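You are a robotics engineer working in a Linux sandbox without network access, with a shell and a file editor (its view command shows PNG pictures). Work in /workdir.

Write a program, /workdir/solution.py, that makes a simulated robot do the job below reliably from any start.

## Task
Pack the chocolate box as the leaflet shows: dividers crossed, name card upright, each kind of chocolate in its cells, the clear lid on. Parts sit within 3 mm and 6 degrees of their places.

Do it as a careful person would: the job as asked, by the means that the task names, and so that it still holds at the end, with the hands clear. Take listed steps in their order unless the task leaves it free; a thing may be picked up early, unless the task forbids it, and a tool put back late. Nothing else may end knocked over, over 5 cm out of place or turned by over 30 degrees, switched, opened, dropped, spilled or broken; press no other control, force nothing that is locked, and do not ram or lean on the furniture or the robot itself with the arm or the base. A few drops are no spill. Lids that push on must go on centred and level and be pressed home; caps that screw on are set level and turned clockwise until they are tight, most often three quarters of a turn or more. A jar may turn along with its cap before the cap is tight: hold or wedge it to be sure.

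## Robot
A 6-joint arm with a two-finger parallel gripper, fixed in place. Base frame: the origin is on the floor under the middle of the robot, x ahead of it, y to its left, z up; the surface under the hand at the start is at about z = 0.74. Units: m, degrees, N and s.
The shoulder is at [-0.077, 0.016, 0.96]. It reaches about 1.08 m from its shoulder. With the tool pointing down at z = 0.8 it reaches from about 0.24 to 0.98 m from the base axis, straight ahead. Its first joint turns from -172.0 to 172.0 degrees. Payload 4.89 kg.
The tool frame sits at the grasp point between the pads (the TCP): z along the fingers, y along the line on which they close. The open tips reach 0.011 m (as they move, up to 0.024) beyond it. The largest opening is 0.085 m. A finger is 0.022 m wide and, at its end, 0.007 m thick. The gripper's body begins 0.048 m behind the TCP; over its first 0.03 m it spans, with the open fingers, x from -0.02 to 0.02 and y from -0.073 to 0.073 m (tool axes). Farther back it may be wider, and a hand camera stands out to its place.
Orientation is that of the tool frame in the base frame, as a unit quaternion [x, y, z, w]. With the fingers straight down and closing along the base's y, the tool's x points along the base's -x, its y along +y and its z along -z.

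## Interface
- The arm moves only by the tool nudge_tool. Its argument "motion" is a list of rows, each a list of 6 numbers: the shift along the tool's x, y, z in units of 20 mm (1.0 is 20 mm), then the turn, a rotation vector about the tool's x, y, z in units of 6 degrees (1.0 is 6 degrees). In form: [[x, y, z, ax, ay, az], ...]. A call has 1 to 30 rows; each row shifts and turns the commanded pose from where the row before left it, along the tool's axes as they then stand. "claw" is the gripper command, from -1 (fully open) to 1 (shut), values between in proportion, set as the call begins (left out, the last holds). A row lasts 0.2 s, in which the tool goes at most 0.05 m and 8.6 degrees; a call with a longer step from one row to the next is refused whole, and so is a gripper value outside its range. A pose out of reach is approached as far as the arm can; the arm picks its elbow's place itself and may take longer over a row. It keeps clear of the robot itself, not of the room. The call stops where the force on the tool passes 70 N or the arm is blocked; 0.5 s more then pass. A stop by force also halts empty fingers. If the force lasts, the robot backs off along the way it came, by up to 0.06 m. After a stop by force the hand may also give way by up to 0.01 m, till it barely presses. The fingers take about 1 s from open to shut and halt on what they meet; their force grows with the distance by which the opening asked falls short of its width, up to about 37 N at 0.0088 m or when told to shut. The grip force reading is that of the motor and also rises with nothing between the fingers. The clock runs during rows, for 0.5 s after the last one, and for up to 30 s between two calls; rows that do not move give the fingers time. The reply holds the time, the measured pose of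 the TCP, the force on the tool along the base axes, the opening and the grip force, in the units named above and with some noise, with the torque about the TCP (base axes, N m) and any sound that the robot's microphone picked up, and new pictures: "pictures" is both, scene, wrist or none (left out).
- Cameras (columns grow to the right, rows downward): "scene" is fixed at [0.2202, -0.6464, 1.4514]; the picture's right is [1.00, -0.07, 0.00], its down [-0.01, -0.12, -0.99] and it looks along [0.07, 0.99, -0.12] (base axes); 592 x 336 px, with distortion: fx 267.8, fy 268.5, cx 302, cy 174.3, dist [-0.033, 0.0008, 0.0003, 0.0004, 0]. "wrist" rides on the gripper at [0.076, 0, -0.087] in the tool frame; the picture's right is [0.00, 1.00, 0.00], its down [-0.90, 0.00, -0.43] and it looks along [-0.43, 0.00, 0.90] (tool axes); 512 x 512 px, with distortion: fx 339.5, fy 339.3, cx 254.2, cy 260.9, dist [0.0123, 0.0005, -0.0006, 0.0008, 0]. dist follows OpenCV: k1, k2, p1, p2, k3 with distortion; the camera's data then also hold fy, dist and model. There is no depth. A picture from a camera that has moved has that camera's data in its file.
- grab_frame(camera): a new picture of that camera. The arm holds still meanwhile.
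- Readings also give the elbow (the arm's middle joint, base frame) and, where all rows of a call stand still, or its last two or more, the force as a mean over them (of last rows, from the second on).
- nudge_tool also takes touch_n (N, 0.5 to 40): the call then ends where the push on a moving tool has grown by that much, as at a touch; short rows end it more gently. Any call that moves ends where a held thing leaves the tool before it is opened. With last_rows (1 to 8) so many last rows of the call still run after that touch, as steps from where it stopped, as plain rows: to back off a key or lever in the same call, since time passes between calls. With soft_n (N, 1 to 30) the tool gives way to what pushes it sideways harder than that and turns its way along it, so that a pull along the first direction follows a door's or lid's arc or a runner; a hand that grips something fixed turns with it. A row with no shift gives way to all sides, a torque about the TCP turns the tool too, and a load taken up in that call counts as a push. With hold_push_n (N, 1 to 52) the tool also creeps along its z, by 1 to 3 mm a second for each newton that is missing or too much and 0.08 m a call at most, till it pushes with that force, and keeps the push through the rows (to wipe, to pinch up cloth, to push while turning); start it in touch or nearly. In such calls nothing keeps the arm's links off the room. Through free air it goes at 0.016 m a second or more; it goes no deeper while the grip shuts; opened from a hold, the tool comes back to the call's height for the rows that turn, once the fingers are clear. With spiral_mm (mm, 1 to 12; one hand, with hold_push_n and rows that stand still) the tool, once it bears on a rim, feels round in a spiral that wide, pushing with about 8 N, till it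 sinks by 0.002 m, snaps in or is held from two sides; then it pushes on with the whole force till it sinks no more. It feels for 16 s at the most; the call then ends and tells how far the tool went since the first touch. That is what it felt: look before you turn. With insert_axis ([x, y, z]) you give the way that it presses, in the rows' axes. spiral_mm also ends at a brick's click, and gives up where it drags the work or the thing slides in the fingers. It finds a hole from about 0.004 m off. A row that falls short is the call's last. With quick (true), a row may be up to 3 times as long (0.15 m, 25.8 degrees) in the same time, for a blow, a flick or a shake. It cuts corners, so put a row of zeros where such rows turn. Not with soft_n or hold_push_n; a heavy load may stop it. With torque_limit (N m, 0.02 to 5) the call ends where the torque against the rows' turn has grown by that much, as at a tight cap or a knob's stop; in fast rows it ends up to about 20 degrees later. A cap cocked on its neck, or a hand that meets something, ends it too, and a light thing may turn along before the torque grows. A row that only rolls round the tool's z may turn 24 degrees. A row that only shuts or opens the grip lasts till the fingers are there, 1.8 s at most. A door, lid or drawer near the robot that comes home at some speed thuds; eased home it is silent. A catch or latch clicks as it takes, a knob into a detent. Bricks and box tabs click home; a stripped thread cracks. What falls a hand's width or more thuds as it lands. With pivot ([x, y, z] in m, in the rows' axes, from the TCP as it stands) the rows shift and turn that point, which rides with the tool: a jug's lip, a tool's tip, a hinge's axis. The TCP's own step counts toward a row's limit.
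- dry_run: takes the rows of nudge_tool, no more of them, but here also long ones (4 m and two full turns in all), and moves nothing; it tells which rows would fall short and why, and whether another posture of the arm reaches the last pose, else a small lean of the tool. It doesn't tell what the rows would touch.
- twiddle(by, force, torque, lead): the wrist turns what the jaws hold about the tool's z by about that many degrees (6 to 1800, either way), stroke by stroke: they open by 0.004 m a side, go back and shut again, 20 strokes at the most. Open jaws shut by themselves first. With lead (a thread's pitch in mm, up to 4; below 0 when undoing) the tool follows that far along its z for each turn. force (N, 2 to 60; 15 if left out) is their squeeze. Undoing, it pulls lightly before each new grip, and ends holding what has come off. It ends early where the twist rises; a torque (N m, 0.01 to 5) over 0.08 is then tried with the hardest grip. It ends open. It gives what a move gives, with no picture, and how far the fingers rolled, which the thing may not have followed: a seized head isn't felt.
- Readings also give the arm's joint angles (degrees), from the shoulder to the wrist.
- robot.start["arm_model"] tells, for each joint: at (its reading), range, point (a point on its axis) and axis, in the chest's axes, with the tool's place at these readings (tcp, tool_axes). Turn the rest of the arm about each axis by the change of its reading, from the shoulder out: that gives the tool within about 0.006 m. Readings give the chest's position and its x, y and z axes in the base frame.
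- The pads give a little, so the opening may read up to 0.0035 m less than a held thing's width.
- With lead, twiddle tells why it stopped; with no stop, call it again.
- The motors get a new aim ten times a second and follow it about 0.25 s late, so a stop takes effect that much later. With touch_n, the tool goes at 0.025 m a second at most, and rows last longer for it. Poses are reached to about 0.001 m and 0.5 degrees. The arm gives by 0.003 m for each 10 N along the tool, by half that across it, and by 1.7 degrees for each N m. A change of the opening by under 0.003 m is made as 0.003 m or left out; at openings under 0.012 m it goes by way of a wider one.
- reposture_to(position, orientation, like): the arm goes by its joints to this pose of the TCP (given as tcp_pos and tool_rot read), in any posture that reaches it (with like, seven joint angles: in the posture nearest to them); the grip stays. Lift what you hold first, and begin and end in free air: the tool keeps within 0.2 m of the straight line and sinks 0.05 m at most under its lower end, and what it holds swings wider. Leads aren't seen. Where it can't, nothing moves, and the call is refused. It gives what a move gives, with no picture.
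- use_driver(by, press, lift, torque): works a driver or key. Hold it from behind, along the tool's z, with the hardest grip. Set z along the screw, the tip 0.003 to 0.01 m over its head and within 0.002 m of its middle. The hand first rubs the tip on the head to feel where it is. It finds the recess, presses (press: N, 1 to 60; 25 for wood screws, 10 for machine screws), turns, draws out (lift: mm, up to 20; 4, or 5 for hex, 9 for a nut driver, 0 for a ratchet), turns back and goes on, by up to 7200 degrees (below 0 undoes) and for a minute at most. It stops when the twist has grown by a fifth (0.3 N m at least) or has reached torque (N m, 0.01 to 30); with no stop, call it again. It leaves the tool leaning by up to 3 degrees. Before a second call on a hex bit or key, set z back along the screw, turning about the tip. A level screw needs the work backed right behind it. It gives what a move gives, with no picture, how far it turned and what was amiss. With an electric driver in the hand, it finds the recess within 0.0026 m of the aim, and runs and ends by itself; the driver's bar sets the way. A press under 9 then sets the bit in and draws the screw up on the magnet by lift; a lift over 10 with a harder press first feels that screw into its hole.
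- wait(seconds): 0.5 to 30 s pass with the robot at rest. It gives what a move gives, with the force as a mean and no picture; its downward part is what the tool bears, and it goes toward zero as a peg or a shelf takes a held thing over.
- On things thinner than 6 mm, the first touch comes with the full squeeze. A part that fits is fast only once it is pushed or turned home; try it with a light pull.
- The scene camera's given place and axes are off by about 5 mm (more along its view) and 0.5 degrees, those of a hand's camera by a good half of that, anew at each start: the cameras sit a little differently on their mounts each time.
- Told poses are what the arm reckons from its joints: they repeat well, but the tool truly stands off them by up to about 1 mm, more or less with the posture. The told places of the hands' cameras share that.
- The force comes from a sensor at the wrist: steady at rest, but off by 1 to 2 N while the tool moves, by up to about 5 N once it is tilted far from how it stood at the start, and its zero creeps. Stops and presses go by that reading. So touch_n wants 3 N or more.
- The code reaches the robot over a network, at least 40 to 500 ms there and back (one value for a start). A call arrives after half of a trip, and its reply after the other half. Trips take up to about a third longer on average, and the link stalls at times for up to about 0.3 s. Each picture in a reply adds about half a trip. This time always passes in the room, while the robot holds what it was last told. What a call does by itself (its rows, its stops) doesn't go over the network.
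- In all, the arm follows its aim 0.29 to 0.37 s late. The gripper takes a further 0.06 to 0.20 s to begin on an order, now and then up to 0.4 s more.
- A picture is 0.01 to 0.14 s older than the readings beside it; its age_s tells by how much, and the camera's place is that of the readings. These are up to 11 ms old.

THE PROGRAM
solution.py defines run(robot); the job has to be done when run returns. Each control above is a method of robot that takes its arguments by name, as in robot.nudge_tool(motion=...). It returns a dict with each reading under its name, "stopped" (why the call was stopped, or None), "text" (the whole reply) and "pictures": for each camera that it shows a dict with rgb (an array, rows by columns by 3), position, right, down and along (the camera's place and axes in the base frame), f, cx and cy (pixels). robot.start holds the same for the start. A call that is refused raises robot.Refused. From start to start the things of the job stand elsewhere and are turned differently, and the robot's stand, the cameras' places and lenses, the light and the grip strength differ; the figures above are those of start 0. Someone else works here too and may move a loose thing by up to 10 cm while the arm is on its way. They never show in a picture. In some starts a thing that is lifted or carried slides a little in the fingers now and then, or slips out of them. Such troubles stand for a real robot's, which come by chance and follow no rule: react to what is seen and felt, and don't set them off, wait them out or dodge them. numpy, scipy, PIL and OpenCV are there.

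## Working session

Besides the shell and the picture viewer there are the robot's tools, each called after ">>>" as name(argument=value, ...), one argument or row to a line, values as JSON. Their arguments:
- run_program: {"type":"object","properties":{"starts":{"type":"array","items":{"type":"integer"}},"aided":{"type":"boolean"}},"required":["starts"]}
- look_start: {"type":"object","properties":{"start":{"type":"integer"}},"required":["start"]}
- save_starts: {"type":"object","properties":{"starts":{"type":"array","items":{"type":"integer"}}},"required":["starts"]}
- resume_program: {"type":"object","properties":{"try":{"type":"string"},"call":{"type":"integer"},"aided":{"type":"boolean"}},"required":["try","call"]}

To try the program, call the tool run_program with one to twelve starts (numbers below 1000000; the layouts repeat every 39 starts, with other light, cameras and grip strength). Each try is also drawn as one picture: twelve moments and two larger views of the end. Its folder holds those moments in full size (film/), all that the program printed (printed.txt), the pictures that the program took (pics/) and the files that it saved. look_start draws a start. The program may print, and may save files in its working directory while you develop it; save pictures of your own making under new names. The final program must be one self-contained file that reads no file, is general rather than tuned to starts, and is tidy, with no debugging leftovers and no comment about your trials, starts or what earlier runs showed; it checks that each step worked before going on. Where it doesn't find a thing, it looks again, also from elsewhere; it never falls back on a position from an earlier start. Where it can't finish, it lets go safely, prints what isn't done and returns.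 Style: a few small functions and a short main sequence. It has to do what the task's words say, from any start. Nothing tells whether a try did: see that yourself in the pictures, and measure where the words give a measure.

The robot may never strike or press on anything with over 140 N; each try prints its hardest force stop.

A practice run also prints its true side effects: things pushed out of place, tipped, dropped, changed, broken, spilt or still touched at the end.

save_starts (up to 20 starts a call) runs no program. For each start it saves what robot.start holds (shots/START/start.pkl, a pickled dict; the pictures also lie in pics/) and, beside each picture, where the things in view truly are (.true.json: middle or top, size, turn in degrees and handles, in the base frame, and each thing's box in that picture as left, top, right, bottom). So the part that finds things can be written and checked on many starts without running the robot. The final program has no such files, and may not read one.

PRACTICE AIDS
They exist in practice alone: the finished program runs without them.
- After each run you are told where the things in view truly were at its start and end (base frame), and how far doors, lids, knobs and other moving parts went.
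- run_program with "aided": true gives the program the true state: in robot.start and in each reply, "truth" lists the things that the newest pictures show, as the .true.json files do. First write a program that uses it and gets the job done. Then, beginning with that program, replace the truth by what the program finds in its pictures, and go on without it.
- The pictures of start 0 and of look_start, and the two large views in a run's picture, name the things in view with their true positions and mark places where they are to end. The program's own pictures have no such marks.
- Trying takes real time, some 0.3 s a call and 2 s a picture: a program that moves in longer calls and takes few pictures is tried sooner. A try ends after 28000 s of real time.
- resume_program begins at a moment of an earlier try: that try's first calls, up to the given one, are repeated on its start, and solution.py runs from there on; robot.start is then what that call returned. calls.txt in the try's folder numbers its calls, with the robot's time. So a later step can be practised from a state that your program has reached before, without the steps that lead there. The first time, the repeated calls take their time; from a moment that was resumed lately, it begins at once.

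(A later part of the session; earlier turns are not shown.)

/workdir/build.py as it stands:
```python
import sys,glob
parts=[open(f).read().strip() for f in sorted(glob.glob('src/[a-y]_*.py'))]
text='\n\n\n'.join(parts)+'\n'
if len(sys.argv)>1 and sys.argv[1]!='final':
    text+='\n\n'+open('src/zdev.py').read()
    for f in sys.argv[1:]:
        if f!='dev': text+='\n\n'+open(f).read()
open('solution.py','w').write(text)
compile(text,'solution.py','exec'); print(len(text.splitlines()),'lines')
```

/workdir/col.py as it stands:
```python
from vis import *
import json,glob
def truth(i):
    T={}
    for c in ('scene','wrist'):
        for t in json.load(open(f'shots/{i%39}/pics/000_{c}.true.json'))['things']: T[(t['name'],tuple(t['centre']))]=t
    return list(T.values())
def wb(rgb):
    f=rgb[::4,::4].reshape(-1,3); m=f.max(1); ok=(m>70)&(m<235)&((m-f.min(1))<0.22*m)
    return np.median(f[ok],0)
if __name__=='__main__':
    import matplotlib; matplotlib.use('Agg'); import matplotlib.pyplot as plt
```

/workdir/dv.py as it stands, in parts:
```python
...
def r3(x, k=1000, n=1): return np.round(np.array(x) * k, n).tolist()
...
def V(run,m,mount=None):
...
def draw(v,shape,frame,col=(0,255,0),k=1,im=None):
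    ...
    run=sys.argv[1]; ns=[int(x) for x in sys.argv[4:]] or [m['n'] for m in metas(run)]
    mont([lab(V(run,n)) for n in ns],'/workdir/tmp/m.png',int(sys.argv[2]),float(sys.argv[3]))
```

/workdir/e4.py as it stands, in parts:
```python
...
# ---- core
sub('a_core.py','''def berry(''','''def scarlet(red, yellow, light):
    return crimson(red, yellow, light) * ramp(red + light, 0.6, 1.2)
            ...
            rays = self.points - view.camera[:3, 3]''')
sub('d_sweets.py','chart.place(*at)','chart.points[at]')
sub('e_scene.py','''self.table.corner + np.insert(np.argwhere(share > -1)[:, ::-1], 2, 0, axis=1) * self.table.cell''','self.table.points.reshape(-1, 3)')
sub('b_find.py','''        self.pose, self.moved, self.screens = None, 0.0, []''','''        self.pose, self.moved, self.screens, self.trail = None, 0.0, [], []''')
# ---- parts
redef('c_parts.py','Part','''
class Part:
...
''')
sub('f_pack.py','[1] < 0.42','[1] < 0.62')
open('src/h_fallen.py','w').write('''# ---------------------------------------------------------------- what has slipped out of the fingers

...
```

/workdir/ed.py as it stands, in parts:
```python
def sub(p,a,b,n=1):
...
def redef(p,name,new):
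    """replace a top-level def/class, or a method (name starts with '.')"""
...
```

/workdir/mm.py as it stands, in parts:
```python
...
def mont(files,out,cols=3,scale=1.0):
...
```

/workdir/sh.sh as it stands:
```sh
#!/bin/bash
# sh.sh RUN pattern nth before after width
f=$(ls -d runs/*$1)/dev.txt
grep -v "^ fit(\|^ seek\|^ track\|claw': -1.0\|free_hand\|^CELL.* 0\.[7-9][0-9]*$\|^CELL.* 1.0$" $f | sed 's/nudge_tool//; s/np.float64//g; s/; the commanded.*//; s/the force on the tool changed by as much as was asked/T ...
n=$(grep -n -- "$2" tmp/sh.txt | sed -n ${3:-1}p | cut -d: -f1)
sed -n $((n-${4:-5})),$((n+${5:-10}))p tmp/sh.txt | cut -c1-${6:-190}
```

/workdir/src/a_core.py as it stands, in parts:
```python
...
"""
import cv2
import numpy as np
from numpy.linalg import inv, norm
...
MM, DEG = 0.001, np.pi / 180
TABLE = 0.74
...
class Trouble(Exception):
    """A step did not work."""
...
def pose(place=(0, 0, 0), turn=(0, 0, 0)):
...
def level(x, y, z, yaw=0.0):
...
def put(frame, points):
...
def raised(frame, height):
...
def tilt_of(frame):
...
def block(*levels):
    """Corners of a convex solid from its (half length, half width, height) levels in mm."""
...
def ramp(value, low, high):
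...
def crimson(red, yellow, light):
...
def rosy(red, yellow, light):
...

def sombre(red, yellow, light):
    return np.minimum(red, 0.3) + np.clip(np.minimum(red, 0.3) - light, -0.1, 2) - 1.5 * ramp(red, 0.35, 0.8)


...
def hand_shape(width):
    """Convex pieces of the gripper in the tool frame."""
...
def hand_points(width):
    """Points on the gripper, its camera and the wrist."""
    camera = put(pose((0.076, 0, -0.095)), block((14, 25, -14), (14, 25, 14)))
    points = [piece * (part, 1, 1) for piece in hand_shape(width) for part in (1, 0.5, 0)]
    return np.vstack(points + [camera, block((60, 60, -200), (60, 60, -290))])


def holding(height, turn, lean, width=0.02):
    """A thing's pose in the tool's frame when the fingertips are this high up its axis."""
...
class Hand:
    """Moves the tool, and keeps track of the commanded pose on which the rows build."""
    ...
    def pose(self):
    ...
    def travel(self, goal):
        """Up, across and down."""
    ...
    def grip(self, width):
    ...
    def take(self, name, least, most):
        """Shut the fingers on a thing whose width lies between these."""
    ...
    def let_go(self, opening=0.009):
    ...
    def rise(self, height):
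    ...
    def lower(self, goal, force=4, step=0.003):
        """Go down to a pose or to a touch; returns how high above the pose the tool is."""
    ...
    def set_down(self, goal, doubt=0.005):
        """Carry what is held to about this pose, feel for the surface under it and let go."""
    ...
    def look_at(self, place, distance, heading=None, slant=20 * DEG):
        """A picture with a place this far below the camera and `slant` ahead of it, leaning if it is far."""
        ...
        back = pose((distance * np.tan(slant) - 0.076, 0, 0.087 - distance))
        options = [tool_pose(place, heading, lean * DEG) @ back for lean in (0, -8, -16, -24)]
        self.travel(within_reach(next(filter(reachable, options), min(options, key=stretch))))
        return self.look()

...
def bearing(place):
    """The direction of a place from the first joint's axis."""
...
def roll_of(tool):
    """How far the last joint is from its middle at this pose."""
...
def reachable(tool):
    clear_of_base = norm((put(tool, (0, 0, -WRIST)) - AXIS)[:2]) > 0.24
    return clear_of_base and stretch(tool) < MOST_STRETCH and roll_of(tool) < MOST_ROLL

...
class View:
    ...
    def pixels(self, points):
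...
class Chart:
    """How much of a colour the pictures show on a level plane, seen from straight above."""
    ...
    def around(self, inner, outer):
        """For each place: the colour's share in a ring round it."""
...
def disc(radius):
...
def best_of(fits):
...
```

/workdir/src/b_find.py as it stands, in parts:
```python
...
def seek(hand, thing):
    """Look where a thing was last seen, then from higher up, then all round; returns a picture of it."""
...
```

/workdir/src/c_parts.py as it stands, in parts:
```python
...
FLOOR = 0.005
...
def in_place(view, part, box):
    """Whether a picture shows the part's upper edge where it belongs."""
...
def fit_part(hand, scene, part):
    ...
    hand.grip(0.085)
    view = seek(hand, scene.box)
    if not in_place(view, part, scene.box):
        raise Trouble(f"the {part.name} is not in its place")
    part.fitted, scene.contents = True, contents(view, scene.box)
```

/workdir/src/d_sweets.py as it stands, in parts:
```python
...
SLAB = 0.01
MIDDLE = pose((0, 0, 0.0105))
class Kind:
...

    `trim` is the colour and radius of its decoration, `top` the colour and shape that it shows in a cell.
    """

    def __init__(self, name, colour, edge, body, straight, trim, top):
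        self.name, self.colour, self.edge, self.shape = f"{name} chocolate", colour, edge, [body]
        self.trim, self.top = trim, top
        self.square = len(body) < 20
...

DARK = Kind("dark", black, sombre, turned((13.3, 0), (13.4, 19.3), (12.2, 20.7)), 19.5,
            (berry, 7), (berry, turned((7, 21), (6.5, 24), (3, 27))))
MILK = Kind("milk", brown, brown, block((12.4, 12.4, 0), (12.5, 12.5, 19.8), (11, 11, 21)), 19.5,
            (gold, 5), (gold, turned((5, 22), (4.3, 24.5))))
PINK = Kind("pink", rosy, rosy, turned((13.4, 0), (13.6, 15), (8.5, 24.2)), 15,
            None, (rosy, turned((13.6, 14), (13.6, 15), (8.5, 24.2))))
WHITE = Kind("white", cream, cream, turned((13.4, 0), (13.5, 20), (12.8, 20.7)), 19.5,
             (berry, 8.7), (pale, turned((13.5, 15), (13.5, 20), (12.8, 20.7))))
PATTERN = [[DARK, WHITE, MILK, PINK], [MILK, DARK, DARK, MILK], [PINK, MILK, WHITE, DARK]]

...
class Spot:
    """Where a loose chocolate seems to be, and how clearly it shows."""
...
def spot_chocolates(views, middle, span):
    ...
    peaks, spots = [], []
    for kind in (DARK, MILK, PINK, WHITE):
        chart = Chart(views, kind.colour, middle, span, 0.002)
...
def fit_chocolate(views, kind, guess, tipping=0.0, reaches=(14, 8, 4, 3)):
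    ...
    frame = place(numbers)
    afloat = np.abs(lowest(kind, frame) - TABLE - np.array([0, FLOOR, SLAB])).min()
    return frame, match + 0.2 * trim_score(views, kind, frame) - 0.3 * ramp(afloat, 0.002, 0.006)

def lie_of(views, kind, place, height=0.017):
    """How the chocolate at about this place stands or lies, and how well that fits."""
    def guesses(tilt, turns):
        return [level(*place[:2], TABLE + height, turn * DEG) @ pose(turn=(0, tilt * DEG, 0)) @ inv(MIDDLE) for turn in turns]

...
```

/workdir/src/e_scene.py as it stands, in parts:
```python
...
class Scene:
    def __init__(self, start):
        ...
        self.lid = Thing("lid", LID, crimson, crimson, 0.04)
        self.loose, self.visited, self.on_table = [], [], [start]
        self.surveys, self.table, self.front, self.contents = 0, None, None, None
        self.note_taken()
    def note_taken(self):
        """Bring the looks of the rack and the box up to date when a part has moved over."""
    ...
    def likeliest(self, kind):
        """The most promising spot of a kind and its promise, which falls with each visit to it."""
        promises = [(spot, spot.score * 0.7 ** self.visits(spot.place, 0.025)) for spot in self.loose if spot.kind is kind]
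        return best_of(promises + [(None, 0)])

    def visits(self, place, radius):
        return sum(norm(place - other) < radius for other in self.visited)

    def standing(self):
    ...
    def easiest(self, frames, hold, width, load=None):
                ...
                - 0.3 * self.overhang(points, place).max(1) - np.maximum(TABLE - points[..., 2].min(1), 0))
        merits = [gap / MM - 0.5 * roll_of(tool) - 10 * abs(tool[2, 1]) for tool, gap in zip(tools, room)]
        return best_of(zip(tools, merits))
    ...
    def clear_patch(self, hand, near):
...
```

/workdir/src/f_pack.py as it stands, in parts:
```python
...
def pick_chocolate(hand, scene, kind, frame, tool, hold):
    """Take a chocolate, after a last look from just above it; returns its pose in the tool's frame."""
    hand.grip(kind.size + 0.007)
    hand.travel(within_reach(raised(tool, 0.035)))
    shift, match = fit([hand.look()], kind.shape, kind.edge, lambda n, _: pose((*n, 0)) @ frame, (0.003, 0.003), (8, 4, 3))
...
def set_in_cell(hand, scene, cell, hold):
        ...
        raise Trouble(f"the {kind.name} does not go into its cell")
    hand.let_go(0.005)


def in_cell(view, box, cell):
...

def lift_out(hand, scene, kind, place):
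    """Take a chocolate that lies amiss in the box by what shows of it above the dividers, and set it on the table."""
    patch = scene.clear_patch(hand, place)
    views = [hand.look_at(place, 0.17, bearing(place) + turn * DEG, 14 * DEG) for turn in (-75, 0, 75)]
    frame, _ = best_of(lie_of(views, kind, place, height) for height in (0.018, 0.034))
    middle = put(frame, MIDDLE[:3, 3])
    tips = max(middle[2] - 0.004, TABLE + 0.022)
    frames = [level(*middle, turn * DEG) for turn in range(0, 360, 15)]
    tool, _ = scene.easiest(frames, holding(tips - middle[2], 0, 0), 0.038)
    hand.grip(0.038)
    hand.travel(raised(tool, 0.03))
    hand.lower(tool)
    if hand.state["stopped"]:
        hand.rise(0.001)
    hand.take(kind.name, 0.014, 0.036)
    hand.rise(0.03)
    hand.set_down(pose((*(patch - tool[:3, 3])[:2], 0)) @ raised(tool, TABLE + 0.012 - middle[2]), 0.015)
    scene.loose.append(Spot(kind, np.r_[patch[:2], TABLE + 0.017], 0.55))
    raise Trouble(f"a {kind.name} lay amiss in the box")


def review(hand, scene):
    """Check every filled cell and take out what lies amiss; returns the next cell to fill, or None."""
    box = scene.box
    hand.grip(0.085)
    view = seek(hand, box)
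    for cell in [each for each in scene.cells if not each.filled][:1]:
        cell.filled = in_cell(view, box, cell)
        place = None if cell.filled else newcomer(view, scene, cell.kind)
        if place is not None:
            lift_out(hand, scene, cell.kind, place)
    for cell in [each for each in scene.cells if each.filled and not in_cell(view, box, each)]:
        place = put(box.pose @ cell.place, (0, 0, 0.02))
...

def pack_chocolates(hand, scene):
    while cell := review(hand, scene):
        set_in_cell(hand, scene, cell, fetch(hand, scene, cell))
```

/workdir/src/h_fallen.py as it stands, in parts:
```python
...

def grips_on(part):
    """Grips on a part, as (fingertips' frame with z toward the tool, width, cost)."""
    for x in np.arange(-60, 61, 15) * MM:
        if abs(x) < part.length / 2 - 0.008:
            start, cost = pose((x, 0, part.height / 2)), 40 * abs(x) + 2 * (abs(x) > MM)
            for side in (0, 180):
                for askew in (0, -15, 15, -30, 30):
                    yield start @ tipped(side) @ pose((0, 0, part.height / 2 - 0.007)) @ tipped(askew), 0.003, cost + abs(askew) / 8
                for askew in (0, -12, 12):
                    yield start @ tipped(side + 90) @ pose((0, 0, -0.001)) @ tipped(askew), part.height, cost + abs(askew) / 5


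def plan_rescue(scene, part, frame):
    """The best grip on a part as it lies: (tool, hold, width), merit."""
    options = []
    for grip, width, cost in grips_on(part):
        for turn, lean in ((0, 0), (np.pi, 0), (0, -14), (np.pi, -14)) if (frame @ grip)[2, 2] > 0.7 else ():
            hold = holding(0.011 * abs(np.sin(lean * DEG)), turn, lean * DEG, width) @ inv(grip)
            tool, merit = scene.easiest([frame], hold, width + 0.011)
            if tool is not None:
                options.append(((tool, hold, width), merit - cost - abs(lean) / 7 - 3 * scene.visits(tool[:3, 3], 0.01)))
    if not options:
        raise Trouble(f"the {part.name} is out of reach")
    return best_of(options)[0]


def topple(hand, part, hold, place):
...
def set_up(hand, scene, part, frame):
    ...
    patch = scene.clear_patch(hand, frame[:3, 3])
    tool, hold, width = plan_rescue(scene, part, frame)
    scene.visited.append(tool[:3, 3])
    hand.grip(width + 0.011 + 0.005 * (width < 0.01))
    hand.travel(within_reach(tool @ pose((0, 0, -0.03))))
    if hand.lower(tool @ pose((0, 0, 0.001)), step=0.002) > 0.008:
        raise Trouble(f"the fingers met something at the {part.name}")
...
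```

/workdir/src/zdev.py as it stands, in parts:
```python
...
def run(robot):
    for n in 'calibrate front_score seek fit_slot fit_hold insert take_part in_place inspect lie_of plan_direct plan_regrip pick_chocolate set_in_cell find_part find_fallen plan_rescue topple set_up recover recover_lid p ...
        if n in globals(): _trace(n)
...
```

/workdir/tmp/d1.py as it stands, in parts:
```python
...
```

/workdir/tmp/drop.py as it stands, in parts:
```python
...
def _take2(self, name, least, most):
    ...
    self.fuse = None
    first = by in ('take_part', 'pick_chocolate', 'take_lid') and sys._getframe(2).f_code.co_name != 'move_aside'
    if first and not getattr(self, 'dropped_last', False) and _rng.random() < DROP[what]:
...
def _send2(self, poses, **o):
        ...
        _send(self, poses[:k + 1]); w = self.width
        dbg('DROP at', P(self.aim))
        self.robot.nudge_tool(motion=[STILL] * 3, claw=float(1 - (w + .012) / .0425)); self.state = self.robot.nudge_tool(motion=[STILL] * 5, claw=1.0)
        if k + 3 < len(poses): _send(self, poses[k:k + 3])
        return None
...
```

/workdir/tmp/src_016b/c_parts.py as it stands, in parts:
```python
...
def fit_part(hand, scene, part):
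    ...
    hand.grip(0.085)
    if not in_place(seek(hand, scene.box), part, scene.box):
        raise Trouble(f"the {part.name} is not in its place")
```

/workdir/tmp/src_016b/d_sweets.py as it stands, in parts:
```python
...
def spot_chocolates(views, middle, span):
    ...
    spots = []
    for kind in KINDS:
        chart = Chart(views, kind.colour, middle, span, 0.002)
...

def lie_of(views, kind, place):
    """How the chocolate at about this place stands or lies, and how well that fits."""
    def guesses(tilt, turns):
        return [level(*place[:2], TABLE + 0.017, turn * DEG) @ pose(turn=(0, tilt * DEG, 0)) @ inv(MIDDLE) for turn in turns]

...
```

```bash
cd /workdir && grep -B8 "lie_of.*0.0180" runs/021_start118/dev.txt | grep "look\|newcomer\|lie_of" | cut -c1-170; grep -B6 "lie_of.*white.*0.0180" runs/021_start117/dev.txt | grep look; cat > tmp/t.py <<'E'
from dv import *
import copy
def sooty(red,yellow,light): return ramp(red-yellow,.55,.35)*ramp(light,-.2,-.45)*ramp(yellow,.25,.15)
def tawny(red,yellow,light): return ramp(yellow,.06,.18)*ramp(red,.24,.34)*ramp(yellow-red,.15,0)
C={DARK:sooty,MILK:tawny,PINK:rosy,WHITE:pale}
ims=[]
for run,ns,kind,place in eval(sys.argv[1]):
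    views=[V(run,n) for n in ns]; k=copy.copy(kind); k.edge=C[kind]
    for kk in (kind,k):
        R=[lie_of(views,kk,np.array(place),h) for h in (.018,.034)]
        f,m=best_of(R); print(run,kind.name,[(r3(put(f,MIDDLE[:3,3])),round(tilt_of(f)/DEG),round(m,2)) for f,m in R])
    for v in views:
        im=draw(v,kind.shape,f,k=3); c=np.int32(v.pixels(np.array(place))*3); ims.append(cv2.getRectSubPix(im,(400,400),tuple(map(float,c))))
mont(ims,'tmp/m.png',6,.62)
E

```

```text
 newcomer(., ., milk chocolate) -> [0.7402, 0.1909, 0.764] [0.0s]
  look #516 by look_at t=1003.6
  look #518 by look_at t=1008.8
  look #520 by look_at t=1013.3
  look #522 by look_at t=1017.8
 lie_of((., ., .), milk chocolate, [0.7402, 0.1909, 0.764], 0.0180) -> ([743.6, 204.9, 767.3] yaw 73.86 tilt 109.5, 0.2933) [2.3s]
  look #283 by look_at t=538.7
  look #285 by look_at t=544.1
  look #287 by look_at t=548.5
  look #289 by look_at t=552.8
```

```bash
cd /workdir && PYTHONPATH=. python tmp/t.py "[('021_start117',(776,778,780),DARK,(.3424,.6981,.765)),('021_start118',(518,520,522),MILK,(.7402,.1909,.764)),('021_start117',(285,287,289),WHITE,(.3805,.6474,.764)),('021_start124',(318,320,322),MILK,(.431,.648,.764))]"
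```

```text
Traceback (most recent call last):
  File "/workdir/tmp/t.py", line 1, in <module>
    from dv import *
  File "/workdir/dv.py", line 1, in <module>
    import pickle,numpy as np,cv2,time,glob,sys,os
ModuleNotFoundError: No module named 'cv2'
```

View /workdir/tmp/m.png

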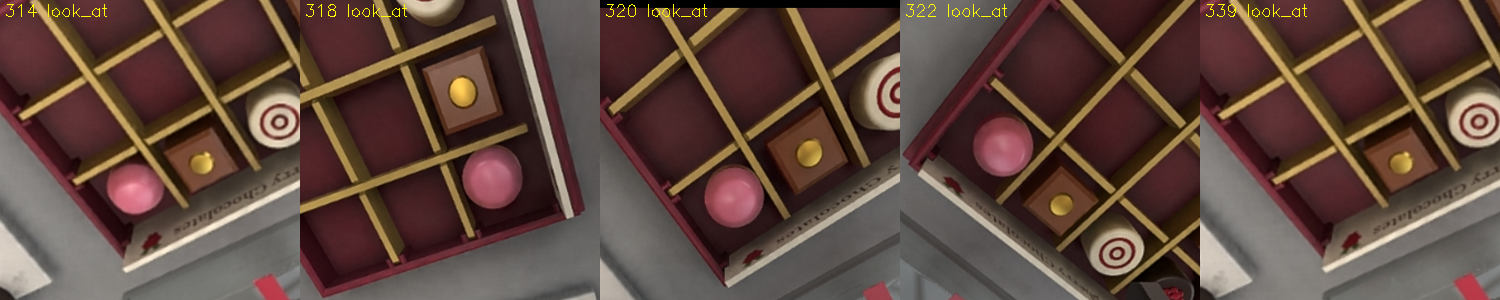

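```bash
cd /workdir && cp tmp/t.py tt.py; rm -f tmp/m.png; python tt.py "[('021_start117',(776,778,780),DARK,(.3424,.6981,.765)),('021_start118',(518,520,522),MILK,(.7402,.1909,.764)),('021_start117',(285,287,289),WHITE,(.3805,.6474,.764)),('021_start124',(318,320,322),MILK,(.431,.648,.764))]"
```

```text
021_start117 dark chocolate [([346.6, 702.4, 762.2], 37, np.float64(0.72)), ([347.0, 702.9, 760.5], 27, np.float64(0.66))]
021_start117 dark chocolate [([346.1, 707.5, 758.3], 37, np.float64(0.76)), ([346.0, 707.5, 758.7], 38, np.float64(0.71))]
021_start118 milk chocolate [([744.6, 195.0, 763.7], 110, np.float64(0.32)), ([742.9, 195.0, 764.1], 110, np.float64(0.31))]
021_start118 milk chocolate [([736.0, 196.7, 753.8], 21, np.float64(0.37)), ([738.5, 195.8, 760.5], 57, np.float64(0.4))]
021_start117 white chocolate [([381.7, 650.6, 759.4], 94, np.float64(0.82)), ([381.7, 650.6, 759.4], 94, np.float64(0.82))]
021_start117 white chocolate [([381.4, 651.0, 757.9], 92, np.float64(0.88)), ([381.4, 651.0, 757.8], 92, np.float64(0.88))]
021_start124 milk chocolate [([430.5, 648.4, 756.2], 0, np.float64(1.01)), ([430.5, 648.4, 756.2], 0, np.float64(1.01))]
021_start124 milk chocolate [([430.4, 648.4, 756.4], 0, np.float64(1.14)), ([430.5, 648.4, 756.4], 0, np.float64(1.13))]
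```

View /workdir/tmp/m.png

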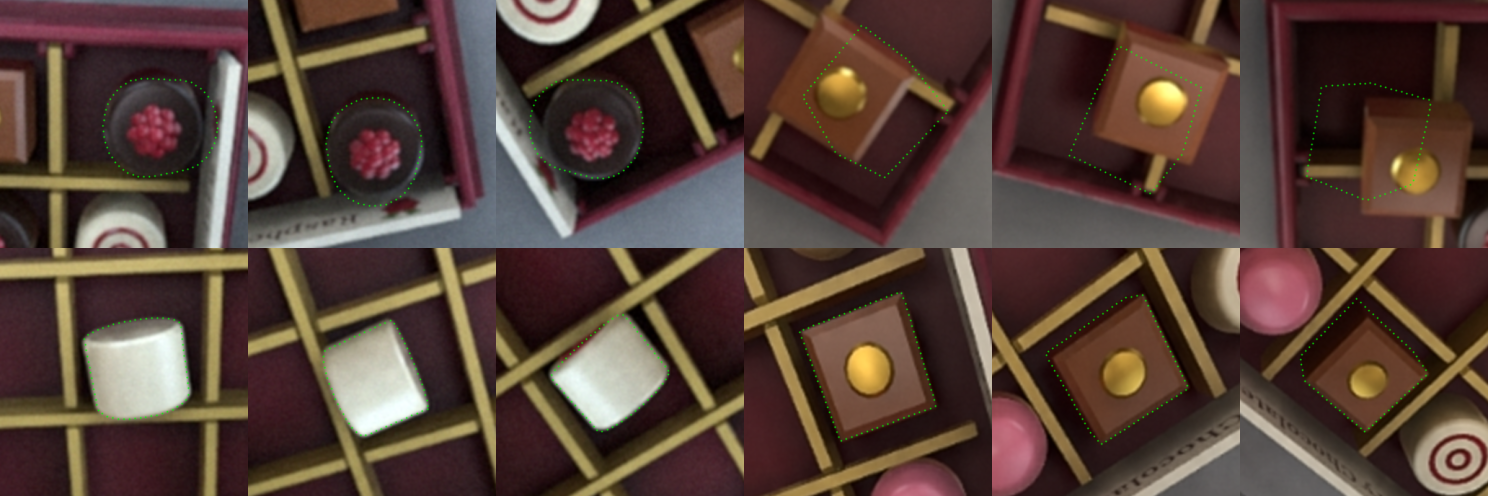

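```bash
cd /workdir && cat > tt.py <<'E'
from dv import *
D=pickle.load(open('tmp/gain.pkl','rb'))
def sooty(red,yellow,light): return ramp(red-yellow,.5,.3)*ramp(light,-.2,-.45)*ramp(yellow,.25,.15)
def tawny(red,yellow,light): return ramp(yellow,.06,.18)*ramp(red,.24,.34)*ramp(yellow-red,.15,0)
C={DARK:sooty,MILK:tawny,PINK:rosy,WHITE:pale}
X,Y=np.meshgrid(np.arange(-90,91),np.arange(-75,76)); inside=(abs(X)<84)&(Y>-68)&(Y<57)
K=np.float32(disc(12)/disc(12).sum())
cells=[(PATTERN[r][c],-60+40*c,36-40*r) for r in range(3) for c in range(4)]
F={k:[] for k in C};T={k:[] for k in C}
for run,L in D.items():
    for n,a in L:
        a=np.float32(a); maps={k:C[k](*a) for k in C}
        own=[cv2.filter2D(maps[k],-1,K)[y+75,x+90] for k,x,y in cells]
        notfloor=cv2.filter2D(1-crimson(*a)*(1-rosy(*a)),-1,K)
        filled=[own[i]>.25 or notfloor[y+75,x+90]>.62 for i,(k,x,y) in enumerate(cells)]
        for k in C:
            m=inside.copy()
            for f,(kk,x,y) in zip(filled,cells):
                if f: m&=np.hypot(X-x,Y-y)>(18 if kk is k else 14)
            _,most,_,(x,y)=cv2.minMaxLoc(cv2.filter2D(np.float32(maps[k]*m),-1,K)); F[k].append((round(most,2),run[5:8]+run[-3:],n,x-90,y-75))
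        for f,o,(k,x,y) in zip(filled,own,cells):
            if f: T[k].append(o)
for k in C:
    seen=set(); top=[f for f in sorted(F[k])[::-1] if f[1] not in seen and not seen.add(f[1])]
    print(k.name,np.round(np.percentile(T[k],[0,2,10,50]),2),top[:7])
E
python tt.py
```

```text
dark chocolate [0.01 0.29 0.45 0.54] [(0.42, '020121', 229, 60, 53), (0.39, '020103', 466, 58, 53), (0.39, '017102', 508, 21, 53), (0.38, '021120', 315, 55, 52), (0.38, '021117', 676, 15, 52), (0.38, '021103', 492, 58, 53), (0.38, '020125', 580, 55, 52)]
milk chocolate [0.22 0.24 0.6  0.69] [(0.64, '021118', 514, 48, -28), (0.33, '017116', 419, 14, -21), (0.32, '017111', 478, 12, -20), (0.31, '020121', 575, -44, 27), (0.31, '017102', 508, 12, -20), (0.3, '021120', 1344, 0, -15), (0.3, '020123', 457, 13, -20)]
pink chocolate [0.54 0.73 0.87 0.93] [(0.22, '021120', 1344, -76, -57), (0.21, '020121', 269, -56, -63), (0.21, '017100', 228, -54, 27), (0.2, '017108', 181, -62, -56), (0.19, '021117', 281, -67, -75), (0.19, '020117', 339, -66, -75), (0.19, '017117', 321, -63, -75)]
white chocolate [0.72 0.74 0.76 0.84] [(0.29, '021117', 281, -10, -9), (0.29, '020122', 176, -25, 53), (0.27, '020123', 201, -22, 53), (0.27, '017102', 272, 54, 53), (0.25, '017116', 220, 16, 53), (0.23, '021120', 267, 55, 53), (0.23, '020120', 244, 55, 53)]
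```

```bash
cd /workdir && sed -i 's/(Y<57)/(Y<50)/; s/return ramp(yellow,.06,.18)\*ramp(red,.24,.34)\*ramp(yellow-red,.15,0)/return ramp(yellow,.08,.2)*ramp(red,.24,.34)*ramp(yellow-red,.1,0)*ramp(light,-.8,-.5)/' tt.py; python tt.py
```

```text
dark chocolate [0.01 0.29 0.45 0.54] [(0.27, '017112', 468, 1, 31), (0.24, '017100', 556, 3, -42), (0.23, '020100', 519, 3, -42), (0.21, '017108', 419, -54, -58), (0.2, '021103', 342, -2, 40), (0.19, '017111', 502, -1, -59), (0.18, '020124', 483, 3, -50)]
milk chocolate [0.17 0.18 0.57 0.67] [(0.52, '021118', 514, 58, -25), (0.12, '020121', 293, -57, -25), (0.1, '020124', 171, 52, -21), (0.1, '020100', 239, 37, -53), (0.1, '017108', 229, -53, -24), (0.1, '017102', 272, 53, -23), (0.1, '017100', 276, 37, 25)]
pink chocolate [0.54 0.73 0.87 0.93] [(0.22, '021120', 1344, -76, -57), (0.21, '020121', 269, -56, -63), (0.21, '017100', 228, -54, 27), (0.2, '017108', 181, -62, -56), (0.19, '021117', 281, -67, -75), (0.19, '020117', 339, -66, -75), (0.19, '017117', 321, -63, -75)]
white chocolate [0.72 0.74 0.76 0.84] [(0.29, '021117', 281, -10, -9), (0.1, '020119', 467, 71, -75), (0.1, '020118', 503, 90, -29), (0.08, '021118', 443, 90, 15), (0.08, '017112', 482, 6, 39), (0.07, '021103', 364, 6, 40), (0.06, '020121', 497, 34, -75)]
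```

```bash
cd /workdir && python - <<'E'
from ed import *
sub('a_core.py','''def sombre(''','''def sooty(red, yellow, light):
    return ramp(red - yellow, 0.5, 0.3) * ramp(light, -0.2, -0.45) * ramp(yellow, 0.25, 0.15)


def tawny(red, yellow, light):
    return ramp(yellow, 0.08, 0.2) * ramp(red, 0.24, 0.34) * ramp(yellow - red, 0.1, 0) * ramp(light, -0.8, -0.5)


def sombre(''')
sub('a_core.py',"[:2]) > 0.24","[:2]) > 0.3")
sub('a_core.py',"for lean in (0, -8, -16, -24)]\n        self.travel","for lean in (0, -8, 8, -16, 16, -24)]\n        self.travel")
sub('a_core.py','''    points = [piece * (part, 1, 1) for piece in hand_shape(width) for part in (1, 0.5, 0)]
    return np.vstack(points + [camera, block((60, 60, -200), (60, 60, -290))])''','''    points = [piece * (part, 1, 1) for piece in hand_shape(width) for part in (1, 0.5, 0)]
    across = [np.linspace(piece[i], piece[i + 2], 4)[1:3] for piece in hand_shape(width)[:2] for i in (0, 1)]
    return np.vstack(points + across + [camera, block((60, 60, -200), (60, 60, -290))])''')
sub('d_sweets.py','''    `trim` is the colour and radius of its decoration, `top` the colour and shape that it shows in a cell.
    """

    def __init__(self, name, colour, edge, body, straight, trim, top):
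        self.name, self.colour, self.edge, self.shape = f"{name} chocolate", colour, edge, [body]
        self.trim, self.top = trim, top''','''    Its `colours` tell it from the table, along its outline, and from the box. `trim` is the colour and
    radius of its decoration, `top` the colour and shape by which it is checked in a cell.
    """

    def __init__(self, name, colours, body, straight, trim, top):
        self.name, self.shape, self.trim, self.top = f"{name} chocolate", [body], trim, top
        self.colour, self.edge, self.boxed = colours''')
sub('d_sweets.py','"dark", black, sombre,','"dark", (black, sombre, sooty),')
sub('d_sweets.py','"milk", brown, brown,','"milk", (brown, brown, tawny),')
sub('d_sweets.py','"pink", rosy, rosy,','"pink", (rosy, rosy, rosy),')
sub('d_sweets.py','"white", cream, cream,','"white", (cream, cream, pale),')
sub('d_sweets.py','PATTERN = ','KINDS = (DARK, MILK, PINK, WHITE)\nPATTERN = ')
sub('d_sweets.py','for kind in (DARK, MILK, PINK, WHITE):','for kind in KINDS:')
sub('d_sweets.py','def lie_of(views, kind, place, height=0.017):','def lie_of(views, kind, place):')
sub('d_sweets.py','TABLE + height, turn','TABLE + 0.017, turn')
sub('d_sweets.py','np.array([0, FLOOR, SLAB])','np.array([0, SLAB])')
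redef('f_pack.py','contents','''
def find_stray(view, scene):
    """The kind and the place of a chocolate that lies in the box but not in a filled cell, or None."""
    finds = []
    for kind in KINDS:
        chart = Chart([view], kind.boxed, raised(scene.box.pose, 0.024)[:3, 3], 0.11, 0.001)
        local = put(inv(scene.box.pose), chart.points)[..., :2]
        chart.share *= (np.abs(local - (0, -0.009)) < (0.084, 0.059)).all(-1)
        for cell in [each for each in scene.cells if each.filled]:
            chart.share *= norm(local - cell.place[:2, 3], axis=-1) > (0.018 if cell.kind is kind else 0.014)
        _, most, _, at = cv2.minMaxLoc(chart.around(0, 0.012))
        finds.append(((kind, chart.points[at[::-1]]), most))
    stray, share = best_of(finds)
    dbg('STRAY', stray[0].name, round(share, 2), r3(put(inv(scene.box.pose), stray[1])))
    return stray if share > 0.35 else None
''')
redef('f_pack.py','newcomer','''
def middle_of(views, colour, place):
    """The point near a place round which the pictures together show most of a colour."""
    peaks = []
    for height in np.arange(0.016, 0.048, 0.002):
        charts = [Chart([view], colour, np.r_[place[:2], TABLE + height], 0.045, 0.0015) for view in views]
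        near = ramp(norm((charts[0].points - place)[..., :2], axis=-1), 0.03, 0.014)
        _, most, _, at = cv2.minMaxLoc(near * sum(chart.around(0, radius) for chart in charts for radius in (0.012, 0.016)))
        peaks.append((charts[0].points[at[::-1]], most))
    return best_of(peaks)[0]
''')
redef('f_pack.py','lift_out','''
def lift_out(hand, scene, kind, place):
    """Take a stray chocolate by what shows of it above the dividers, and set it on the table."""
    patch = scene.clear_patch(hand, place)
    views = [hand.look_at(place, 0.17, bearing(place) + turn * DEG, 20 * DEG) for turn in (-90, 0, 90)]
    middle = middle_of(views, kind.boxed, place)
    frames = [level(*middle, turn * DEG) for turn in range(0, 360, 15)]
    tool, _ = scene.easiest(frames, holding(max(-0.006, TABLE + 0.022 - middle[2]), 0, 0), 0.037)
    if tool is None:
        raise Trouble("the box is out of reach")
    scene.tried.append(tool)
    hand.grip(0.037)
    hand.travel(raised(tool, 0.03))
    hand.lower(tool, step=0.002)
    hand.take(kind.name, 0.012, 0.036)
    hand.rise(0.03)
    hand.set_down(pose((*(patch - tool[:3, 3])[:2], 0)) @ raised(tool, TABLE + 0.015 - middle[2]), 0.012)
    scene.loose.append(Spot(kind, np.r_[patch[:2], TABLE + 0.017], 0.7))
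''')
redef('f_pack.py','review','''
def review(hand, scene):
    """Check every filled cell, with a second and a third look if need be; returns a picture of the box."""
    box = scene.box
    hand.grip(0.085)
    view = seek(hand, box)
    for cell in [each for each in scene.cells if each.filled and not in_cell(view, box, each)]:
        place = put(box.pose @ cell.place, (0, 0, 0.02))
        cell.filled = any(in_cell(hand.look_at(place, 0.2, bearing(place) + turn * DEG, 8 * DEG), box, cell) for turn in (0, 60))
    return view
''')
redef('f_pack.py','pack_chocolates','''
def pack_chocolates(hand, scene):
    """Fill the cells from the back to the front, taking out whatever lies amiss."""
    for _ in range(2 * len(scene.cells)):
        stray = find_stray(review(hand, scene), scene)
        empty = [cell for cell in scene.cells if not cell.filled]
        if stray:
            lift_out(hand, scene, *stray)
        elif empty:
            set_in_cell(hand, scene, empty[0], fetch(hand, scene, empty[0]))
        else:
            return
    raise Trouble("the chocolates do not stay in their cells")
''')
sub('f_pack.py',"    hand.let_go(0.005)\n","    hand.let_go(0.005)\n    cell.filled = True\n")
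sub('f_pack.py',"    hand.grip(kind.size + 0.007)\n","    scene.tried.append(tool)\n    hand.grip(kind.size + 0.007)\n")
sub('c_parts.py','''    view = seek(hand, scene.box)
    if not in_place(view, part, scene.box):''','''    if not in_place(seek(hand, scene.box), part, scene.box):''')
sub('c_parts.py',"part.fitted, scene.contents = True, contents(view, scene.box)","part.fitted = True")
sub('e_scene.py','''        self.loose, self.visited, self.on_table = [], [], [start]
        self.surveys, self.table, self.front, self.contents = 0, None, None, None''','''        self.loose, self.visited, self.tried, self.on_table = [], [], [], [start]
        self.surveys, self.table, self.front = 0, None, None''')
sub('e_scene.py','''    def visits(self, place, radius):
        return sum(norm(place - other) < radius for other in self.visited)
''','''    def visits(self, place):
        return sum(norm(place - other) < 0.025 for other in self.visited)

    def repeats(self, tool):
        """How often much the same grip has been tried."""
        return sum(norm((tool - other)[:3, 3]) < 0.008 and abs(tool[:3, 1] @ other[:3, 1]) > 0.93
                   and tool[:3, 2] @ other[:3, 2] > 0.98 for other in self.tried)
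''')
sub('e_scene.py',"self.visits(spot.place, 0.025)","self.visits(spot.place)")
sub('e_scene.py',"merits = [gap / MM - 0.5 * roll_of(tool) - 10 * abs(tool[2, 1]) for tool, gap in zip(tools, room)]","merits = [gap / MM - 0.5 * roll_of(tool) - 10 * abs(tool[2, 1]) - 2 * self.repeats(tool) for tool, gap in zip(tools, room)]")
sub('zdev.py','review lift_out newcomer','review lift_out middle_of')
E
cat > tt.py <<'E'
from dv import *
for run,ns,kind,place in [('021_start117',(776,778,780),DARK,(.3424,.6981,.765)),('021_start118',(518,520,522),MILK,(.7402,.1909,.764)),('021_start117',(285,287,289),WHITE,(.3805,.6474,.764)),('021_start124',(318,320,322),MILK,(.436,.642,.764)),('021_start124',(318,320,322),PINK,(.476,.642,.764))]:
    t=time.time(); print(kind.name,r3(middle_of([V(run,n) for n in ns],kind.boxed,np.array(place))),time.time()-t)
print(r3(hand_points(.037)[-30:-16]))
E
python tt.py; ./sh.sh 021_start118 "lie_of.*0.0180" 1 0 8 130
```

```text
dark chocolate [345.4, 708.6, 760.0] 0.4336090087890625
milk chocolate [728.2, 196.9, 768.0] 0.4308178424835205
white chocolate [382.0, 651.9, 756.0] 0.40615391731262207
milk chocolate [430.0, 648.0, 764.0] 0.43761515617370605
pink chocolate [467.0, 648.0, 756.0] 0.4085867404937744
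[[0.0, -45.0, -80.0], [0.0, 45.0, -80.0], [-0.0, -45.0, -150.0], [-0.0, 45.0, -150.0], [0.0, -45.0, -150.0], [0.0, 45.0, -150.0], [-11.0, -20.8, 23.0], [-11.0, -23.2, 23.0], [11.0, -20.8, 23.0], [11.0, -23.2, 23.0], [-11.0, 20.8, 23.0], [-11.0, 23.2, 23.0], [11.0, 20.8, 23.0], [11.0, 23.2, 23.0]]
 lie_of((., ., .), milk chocolate, [0.7402, 0.1909, 0.764], 0.0180) -> ([743.6, 204.9, 767.3] yaw 73.86 tilt 109.5, 0.2933)
 lie_of((., ., .), milk chocolate, [0.7402, 0.1909, 0.764], 0.0340) -> ([745.4, 204.9, 766.9] yaw 96.09 tilt 109.2, 0.3016)
   #523  {'claw': 0.106} tcp [0.7395, 0.2242, 0.8474] F [0.8, -0.2, 0.2] w 0.038 g 0.2
   #526  {'touch_n': 4} tcp [0.7444, 0.195, 0.7867] F [0.5, -0.1, 0.6] w 0.038 g 0.0
 lower(., [744.6, 195.0, 786.4] yaw 180.00 tilt 180.0) -> 0.0003
   #527  {'claw': 1.0} tcp [0.7444, 0.195, 0.7868] F [0.3, -0.1, 0.9] w 0.0249 g 25.2
   #531  {'touch_n': 4} tcp [0.6452, -0.1129, 0.766] F [0.5, -0.4, 0.2] w 0.0249 g 24.7 STOP stopped in row 22: TOUCH
 lower(., [645.4, -112.6, 759.9] yaw 180.00 tilt 180.0) -> 0.0061
   #532  {'claw': 0.202} tcp [0.6452, -0.1129, 0.766] F [0.3, -0.4, -0.2] w 0.0336 g 0.1
```

```bash
cd /workdir && python - <<'E'
from ed import *
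redef('h_fallen.py','grips_on','''
def grips_on(part):
    """Grips by a part's faces or edges: the fingertips' frame with z toward the tool, opening, skews and cost."""
    end = part.length / 2
    for x in [0] + [side * off for side in (-1, 1) for off in (0.015, 0.03, end - 0.02, end - 0.004)]:
        for side in (0, 180):
            start, cost = pose((x, 0, part.height / 2)) @ tipped(side), 10 * abs(x) + 2 * bool(x)
            yield start @ pose((0, 0, part.height / 2 - 0.007)), 0.019, (0, -15, 15, -30, 30), cost
            for depth, slack in product((0.001, 0.005), (0.005, 0.011)):
                grip = start @ tipped(90) @ pose((0, 0, -depth))
                yield grip, part.height + slack, (0, -12, 12), cost + 6 - 600 * depth - 150 * slack
''')
redef('h_fallen.py','plan_rescue','''
def plan_rescue(scene, part, frame):
    """The best grip on a part as it lies: tool, hold and opening."""
    options = []
    for grip, opening, skews, cost in grips_on(part):
        for skew, turn, lean in product(skews, (0, np.pi), (0, -14)):
            hold = holding(0.011 * abs(np.sin(lean * DEG)), turn, lean * DEG, opening) @ inv(grip)
            tool, merit = scene.easiest([frame @ grip @ tipped(skew) @ inv(grip)], hold, opening)
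            options.append(((tool, hold, opening), merit - cost - (abs(skew) + abs(lean)) / 7))
    grip, _ = best_of(options)
    if grip[0] is None:
        raise Trouble(f"the {part.name} is out of reach")
    return grip
''')
sub('h_fallen.py','''    tool, hold, width = plan_rescue(scene, part, frame)
    scene.visited.append(tool[:3, 3])
    hand.grip(width + 0.011 + 0.005 * (width < 0.01))
''','''    tool, hold, opening = plan_rescue(scene, part, frame)
    scene.tried.append(tool)
    hand.grip(opening)
''')
sub('h_fallen.py',"tool @ pose((0, 0, 0.001)), step=0.002) > 0.008","tool @ pose((0, 0, 0.002)), step=0.002) > 0.008")
sub('a_core.py',"import cv2\n","from itertools import product\n\nimport cv2\n")
s=open('tmp/drop.py').read()
s=s.replace("""        dbg('DROP at'""","""        if DROP.get('tip') and self.width < .006:
            a = _rng.uniform(-1, 1) * DROP['tip'] / 6 / 5; self.state = self.robot.nudge_tool(motion=[[0, 0, 0, a, 0, 0]] * 5); self.aim = self.pose
        dbg('DROP at'""").replace("if k + 3 < len(poses): _send(self, poses[k:k + 3])","if k + 3 < len(poses) and not DROP.get('tip'): _send(self, poses[k:k + 3])")
s=s.replace("sys._getframe(2).f_code.co_name != 'move_aside'","not {f.function for f in _insp.stack(0)} & {'move_aside', 'recover_lid'}")
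open('tmp/drop.py','w').write(s)
E
python build.py dev; grep -n "" runs/021_start119/calls.txt | sed -n 45,49p | cut -c1-150
```

```text
1630 lines
45:45 112.5 s nudge_tool
46:46 113.6 s nudge_tool
47:47 116.2 s nudge_tool
48:48 117.5 s nudge_tool
49:49 121.3 s nudge_tool
```

```bash
cd /workdir && echo "DROP.update(stop='parts')" > tmp/d1.py; python build.py tmp/drop.py tmp/d1.py
```

```text
1665 lines
```

>>> resume_program(
  try="021_start119",
  call=48,
)

```text
start 119: the program ran to its end; ended at 910 s after 317 calls; force stops 0; side effects: none; picture: runs/023_start119/film.png
truly, at the start (base frame, m): chocolate box middle [0.337, 0.615, 0.751], turned -178.0 degrees; long divider middle [0.104, 0.53, 0.756], turned -8.0 degrees; long divider middle [0.108, 0.562, 0.756], turned -8.0 degrees; short divider middle [0.113, 0.593, 0.756], turned -8.0 degrees; short divider middle [0.117, 0.625, 0.756], turned -8.0 degrees; short divider middle [0.121, 0.657, 0.756], turned -8.0 degrees; name card middle [0.125, 0.689, 0.764], turned -8.0 degrees; dark chocolate middle [0.726, 0.73, 0.754], turned 8.0 degrees; dark chocolate middle [0.665, 0.753, 0.754], turned 13.0 degrees; dark chocolate middle [0.589, 0.733, 0.754], turned 0.0 degrees; dark chocolate middle [0.565, 0.396, 0.754], turned -75.0 degrees; milk chocolate middle [0.317, 0.466, 0.751], turned 95.0 degrees; milk chocolate middle [0.762, 0.613, 0.751], turned 148.0 degrees; milk chocolate middle [0.533, 0.762, 0.751], turned 47.0 degrees; milk chocolate middle [0.518, 0.705, 0.751], turned 95.0 degrees; pink chocolate middle [0.409, 0.44, 0.752], turned 99.0 degrees
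truly, at the end (base frame, m): chocolate box middle [0.337, 0.615, 0.751], turned -178.0 degrees; long divider middle [0.105, 0.537, 0.754], turned -8.0 degrees; long divider middle [0.108, 0.562, 0.756], turned -8.0 degrees; short divider middle [0.113, 0.593, 0.756], turned -8.0 degrees; short divider middle [0.117, 0.625, 0.756], turned -8.0 degrees; short divider middle [0.121, 0.657, 0.756], turned -8.0 degrees; name card middle [0.125, 0.689, 0.764], turned -8.0 degrees; dark chocolate middle [0.589, 0.733, 0.754], turned 0.0 degrees; dark chocolate middle [0.565, 0.396, 0.754], turned -75.0 degrees; milk chocolate middle [0.317, 0.466, 0.751], turned 95.0 degrees; milk chocolate middle [0.762, 0.613, 0.751], turned 148.0 degrees; milk chocolate middle [0.533, 0.762, 0.751], turned 47.0 degrees; milk chocolate middle [0.518, 0.705, 0.751], turned 95.0 degrees; pink chocolate middle [0.409, 0.44, 0.752], turned 99.0 degrees; pink chocolate middle [0.494, 0.54, 0.762], turned -117.0 degrees; white chocolate middle [0.544, 0.464, 0.75], turned 11.0 degrees
Trying again: the long divider is not where it stood
Trying again: the long divider is not to be seen
Trying again: the long divider is not to be seen
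Trying again: the long divider is not between the fingers
Trying again: the long divider is not to be seen
Trying again: the long divider is not to be seen
Trying again: the long divider is not to be seen
Trying again: the long divider is not to be seen
Not done: long divider, long divider, short divider, short divider, short divider, name card, chocolates, lid
```

```bash
cd /workdir && ./sh.sh 023_start119 "take_part TROUBLE" 1 8 34 200 | sed 's/(., ., 0.0120).*//'
```

```text
sed: -e expression #1, char 5: invalid usage of line address 0
```

```bash
cd /workdir && sed -i 's/sed -n $((n-${4:-5})),/a=$((n-${4:-5})); [ $a -lt 1 ] \&\& a=1; sed -n $a,/' sh.sh; ./sh.sh 023_start119 "take_part TROUBLE" 1 8 34 200 | sed 's/(., ., 0.0120).*//'; grep "seek(., rack" runs/023_start119/dev.txt | head -5
```

```text
look #2 #4 #6 #8 #10 #12 #15
 front_score((., ., ., .), [338.1, 615.9, 740.0] yaw 1.76 tilt 0.0) -> -0.8926
 calibrate(., box [338.1, 615.9, 740.0] yaw -178.24 tilt 0.0) -> None
look #18 #20 #22 #24 #26 #28 #30 #32 #34
   #35  {'claw': 0.576} tcp [0.1134, 0.5949, 0.9034] F [-0.5, 0.4, -0.8] w 0.018 g 0.1
look #38
 fit_slot(., long divider, [125.8, 689.0, 748.0] yaw 172.45 tilt 0.0) -> ([125.3, 687.8, 748.0] yaw 163.37 tilt 0.0, 0.1288)
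 take_part TROUBLE the long divider is not where it stood
 fit_part TROUBLE the long divider is not where it stood
look #43 #45 #47 #49 #51 #53 #55 #57 #59 #61 #63 #65 #67 #69 #71 #73 #75 #77 #79 #81
 find_fallen TROUBLE the long divider is not to be seen
 find_part TROUBLE the long divider is not to be seen
 recover TROUBLE the long divider is not to be seen
 fit_part TROUBLE the long divider is not to be seen
look #84 #86 #88 #90 #92 #94 #96 #98 #100 #102 #104 #106 #108 #110 #112 #114 #116 #118 #120 #122
 find_fallen TROUBLE the long divider is not to be seen
 find_part TROUBLE the long divider is not to be seen
 recover TROUBLE the long divider is not to be seen
 fit_part TROUBLE the long divider is not to be seen
look #125 #127 #129 #131 #133 #135 #137 #139
 find_fallen(., ., long divider, 
MARKS [((0.33), (0.94)), ((-0.19), (-0.94)), ((0.33), (0.94)), ((-0.19), (-0.94))]
 find_part(., ., long divider) -> [105.2, 537.9, 746.9] yaw 172.67 tilt 19.3
 plan_rescue(., long divider, [105.2, 537.9, 746.9] yaw 172.67 tilt 19.3) -> ([105.9, 542.6, 779.8] yaw 172.67 tilt 175.7, [0.0, 0.0, 33.4] yaw -0.00 tilt 180.0, 0.0190)
look #141
 plan_rescue(., long divider, [105.2, 537.9, 746.9] yaw 172.67 tilt 19.3) -> ([105.9, 542.6, 779.8] yaw 172.67 tilt 175.7, [0.0, 0.0, 33.4] yaw -0.00 tilt 180.0, 0.0190)
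   #142  {'claw': 0.553} tcp [0.4537, 0.3922, 0.9825] F [0.1, 0.7, -0.7] w 0.019 g 0.1
   #145  {'touch_n': 4} tcp [0.1053, 0.543, 0.784] F [0.2, 0.2, -0.2] w 0.019 g 0.1 STOP stopped in row 17: TOUCH
 lower(., [105.9, 542.5, 777.8] yaw 172.67 tilt 175.7) -> 0.0062
   #147  {'claw': 1.0} tcp [0.1054, 0.543, 0.784] F [-0.2, 0.2, -1.0] w 0.0 g 17.8
   #149  {'claw': 0.812} tcp [0.1054, 0.543, 0.784] F [0.2, 0.2, -1.0] w 0.0082 g 0.0
 set_up TROUBLE the long divider is not between the fingers
 recover TROUBLE the long divider is not between the fingers
 fit_part TROUBLE the long divider is not between the fingers
look #155 #157 #159 #161 #163 #165 #167 #169 #171 #173 #175 #177 #179 #181 #183 #185 #187 #189 #191 #193
 find_fallen TROUBLE the long divider is not to be seen
 find_part TROUBLE the long divider is not to be seen
 recover TROUBLE the long divider is not to be seen
 fit_part TROUBLE the long divider is not to be seen
look #196 #198 #200 #202 #204 #206 #208 #210 #212 #214 #216 #218 #220 #222 #224 #226 #228 #230 #232 #234
 find_fallen TROUBLE the long divider is not to be seen
 find_part TROUBLE the long divider is not to be seen
 seek(., rack [115.3, 609.6, 740.0] yaw 172.48 tilt 0.0) -> . [0.4s]
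 seek(., rack [115.3, 609.7, 740.0] yaw 172.45 tilt 0.0) -> . [0.4s]
 seek(., rack [115.6, 609.6, 740.0] yaw 172.44 tilt 0.0) -> . [0.4s]
 seek(., rack [115.3, 609.4, 740.0] yaw 172.42 tilt 0.0) -> . [0.3s]
 seek(., rack [115.3, 609.4, 740.0] yaw 172.45 tilt 0.0) -> . [0.4s]
```

```bash
cd /workdir && cat > tmp/res.py <<'E'
def TEST(robot):
    hand = Hand(robot); hand.grip(0.085)
    scene = Scene(hand.pose[:3, 3])
    persist(hand, 3, calibrate, scene.box); persist(hand, 3, scene.survey)
    scene.rack.pose = level(.1153, .6096, TABLE, -7.55 * DEG); scene.parts[0].trail = [np.array([.104, .53, .75]), np.array([.163, .548, .75])]; scene.note_taken()
    persist(hand, 4, fit_part, scene, scene.parts[0])
E
python build.py tmp/res.py
```

```text
1638 lines
```

>>> resume_program(
  try="021_start119",
  call=48,
)

```text
start 119: the program ran to its end; ended at 362 s after 98 calls; force stops 0; side effects: none; picture: runs/024_start119/film.png
truly, at the start (base frame, m): chocolate box middle [0.337, 0.615, 0.751], turned -178.0 degrees; long divider middle [0.104, 0.53, 0.756], turned -8.0 degrees; long divider middle [0.108, 0.562, 0.756], turned -8.0 degrees; short divider middle [0.113, 0.593, 0.756], turned -8.0 degrees; short divider middle [0.117, 0.625, 0.756], turned -8.0 degrees; short divider middle [0.121, 0.657, 0.756], turned -8.0 degrees; name card middle [0.125, 0.689, 0.764], turned -8.0 degrees; dark chocolate middle [0.726, 0.73, 0.754], turned 8.0 degrees; dark chocolate middle [0.665, 0.753, 0.754], turned 13.0 degrees; dark chocolate middle [0.589, 0.733, 0.754], turned 0.0 degrees; dark chocolate middle [0.565, 0.396, 0.754], turned -75.0 degrees; milk chocolate middle [0.317, 0.466, 0.751], turned 95.0 degrees; milk chocolate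 middle [0.762, 0.613, 0.751], turned 148.0 degrees; milk chocolate middle [0.533, 0.762, 0.751], turned 47.0 degrees; milk chocolate middle [0.518, 0.705, 0.751], turned 95.0 degrees; pink chocolate middle [0.409, 0.44, 0.752], turned 99.0 degrees
truly, at the end (base frame, m): chocolate box middle [0.337, 0.615, 0.751], turned -178.0 degrees; long divider middle [0.338, 0.599, 0.753], turned 2.0 degrees; long divider middle [0.108, 0.565, 0.756], turned -8.0 degrees; short divider middle [0.113, 0.598, 0.756], turned -8.0 degrees; short divider middle [0.117, 0.63, 0.756], turned -8.0 degrees; short divider middle [0.122, 0.661, 0.756], turned -8.0 degrees; name card middle [0.126, 0.695, 0.764], turned -8.0 degrees; dark chocolate middle [0.589, 0.733, 0.754], turned 0.0 degrees; dark chocolate middle [0.565, 0.396, 0.754], turned -75.0 degrees; milk chocolate middle [0.317, 0.466, 0.751], turned 95.0 degrees; milk chocolate middle [0.762, 0.613, 0.751], turned 148.0 degrees; milk chocolate middle [0.533, 0.762, 0.751], turned 47.0 degrees; milk chocolate middle [0.518, 0.705, 0.751], turned 95.0 degrees; pink chocolate middle [0.409, 0.44, 0.752], turned 99.0 degrees; pink chocolate middle [0.494, 0.54, 0.762], turned -117.0 degrees; white chocolate middle [0.544, 0.464, 0.75], turned 11.0 degrees
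Trying again: it slipped out of the fingers
```

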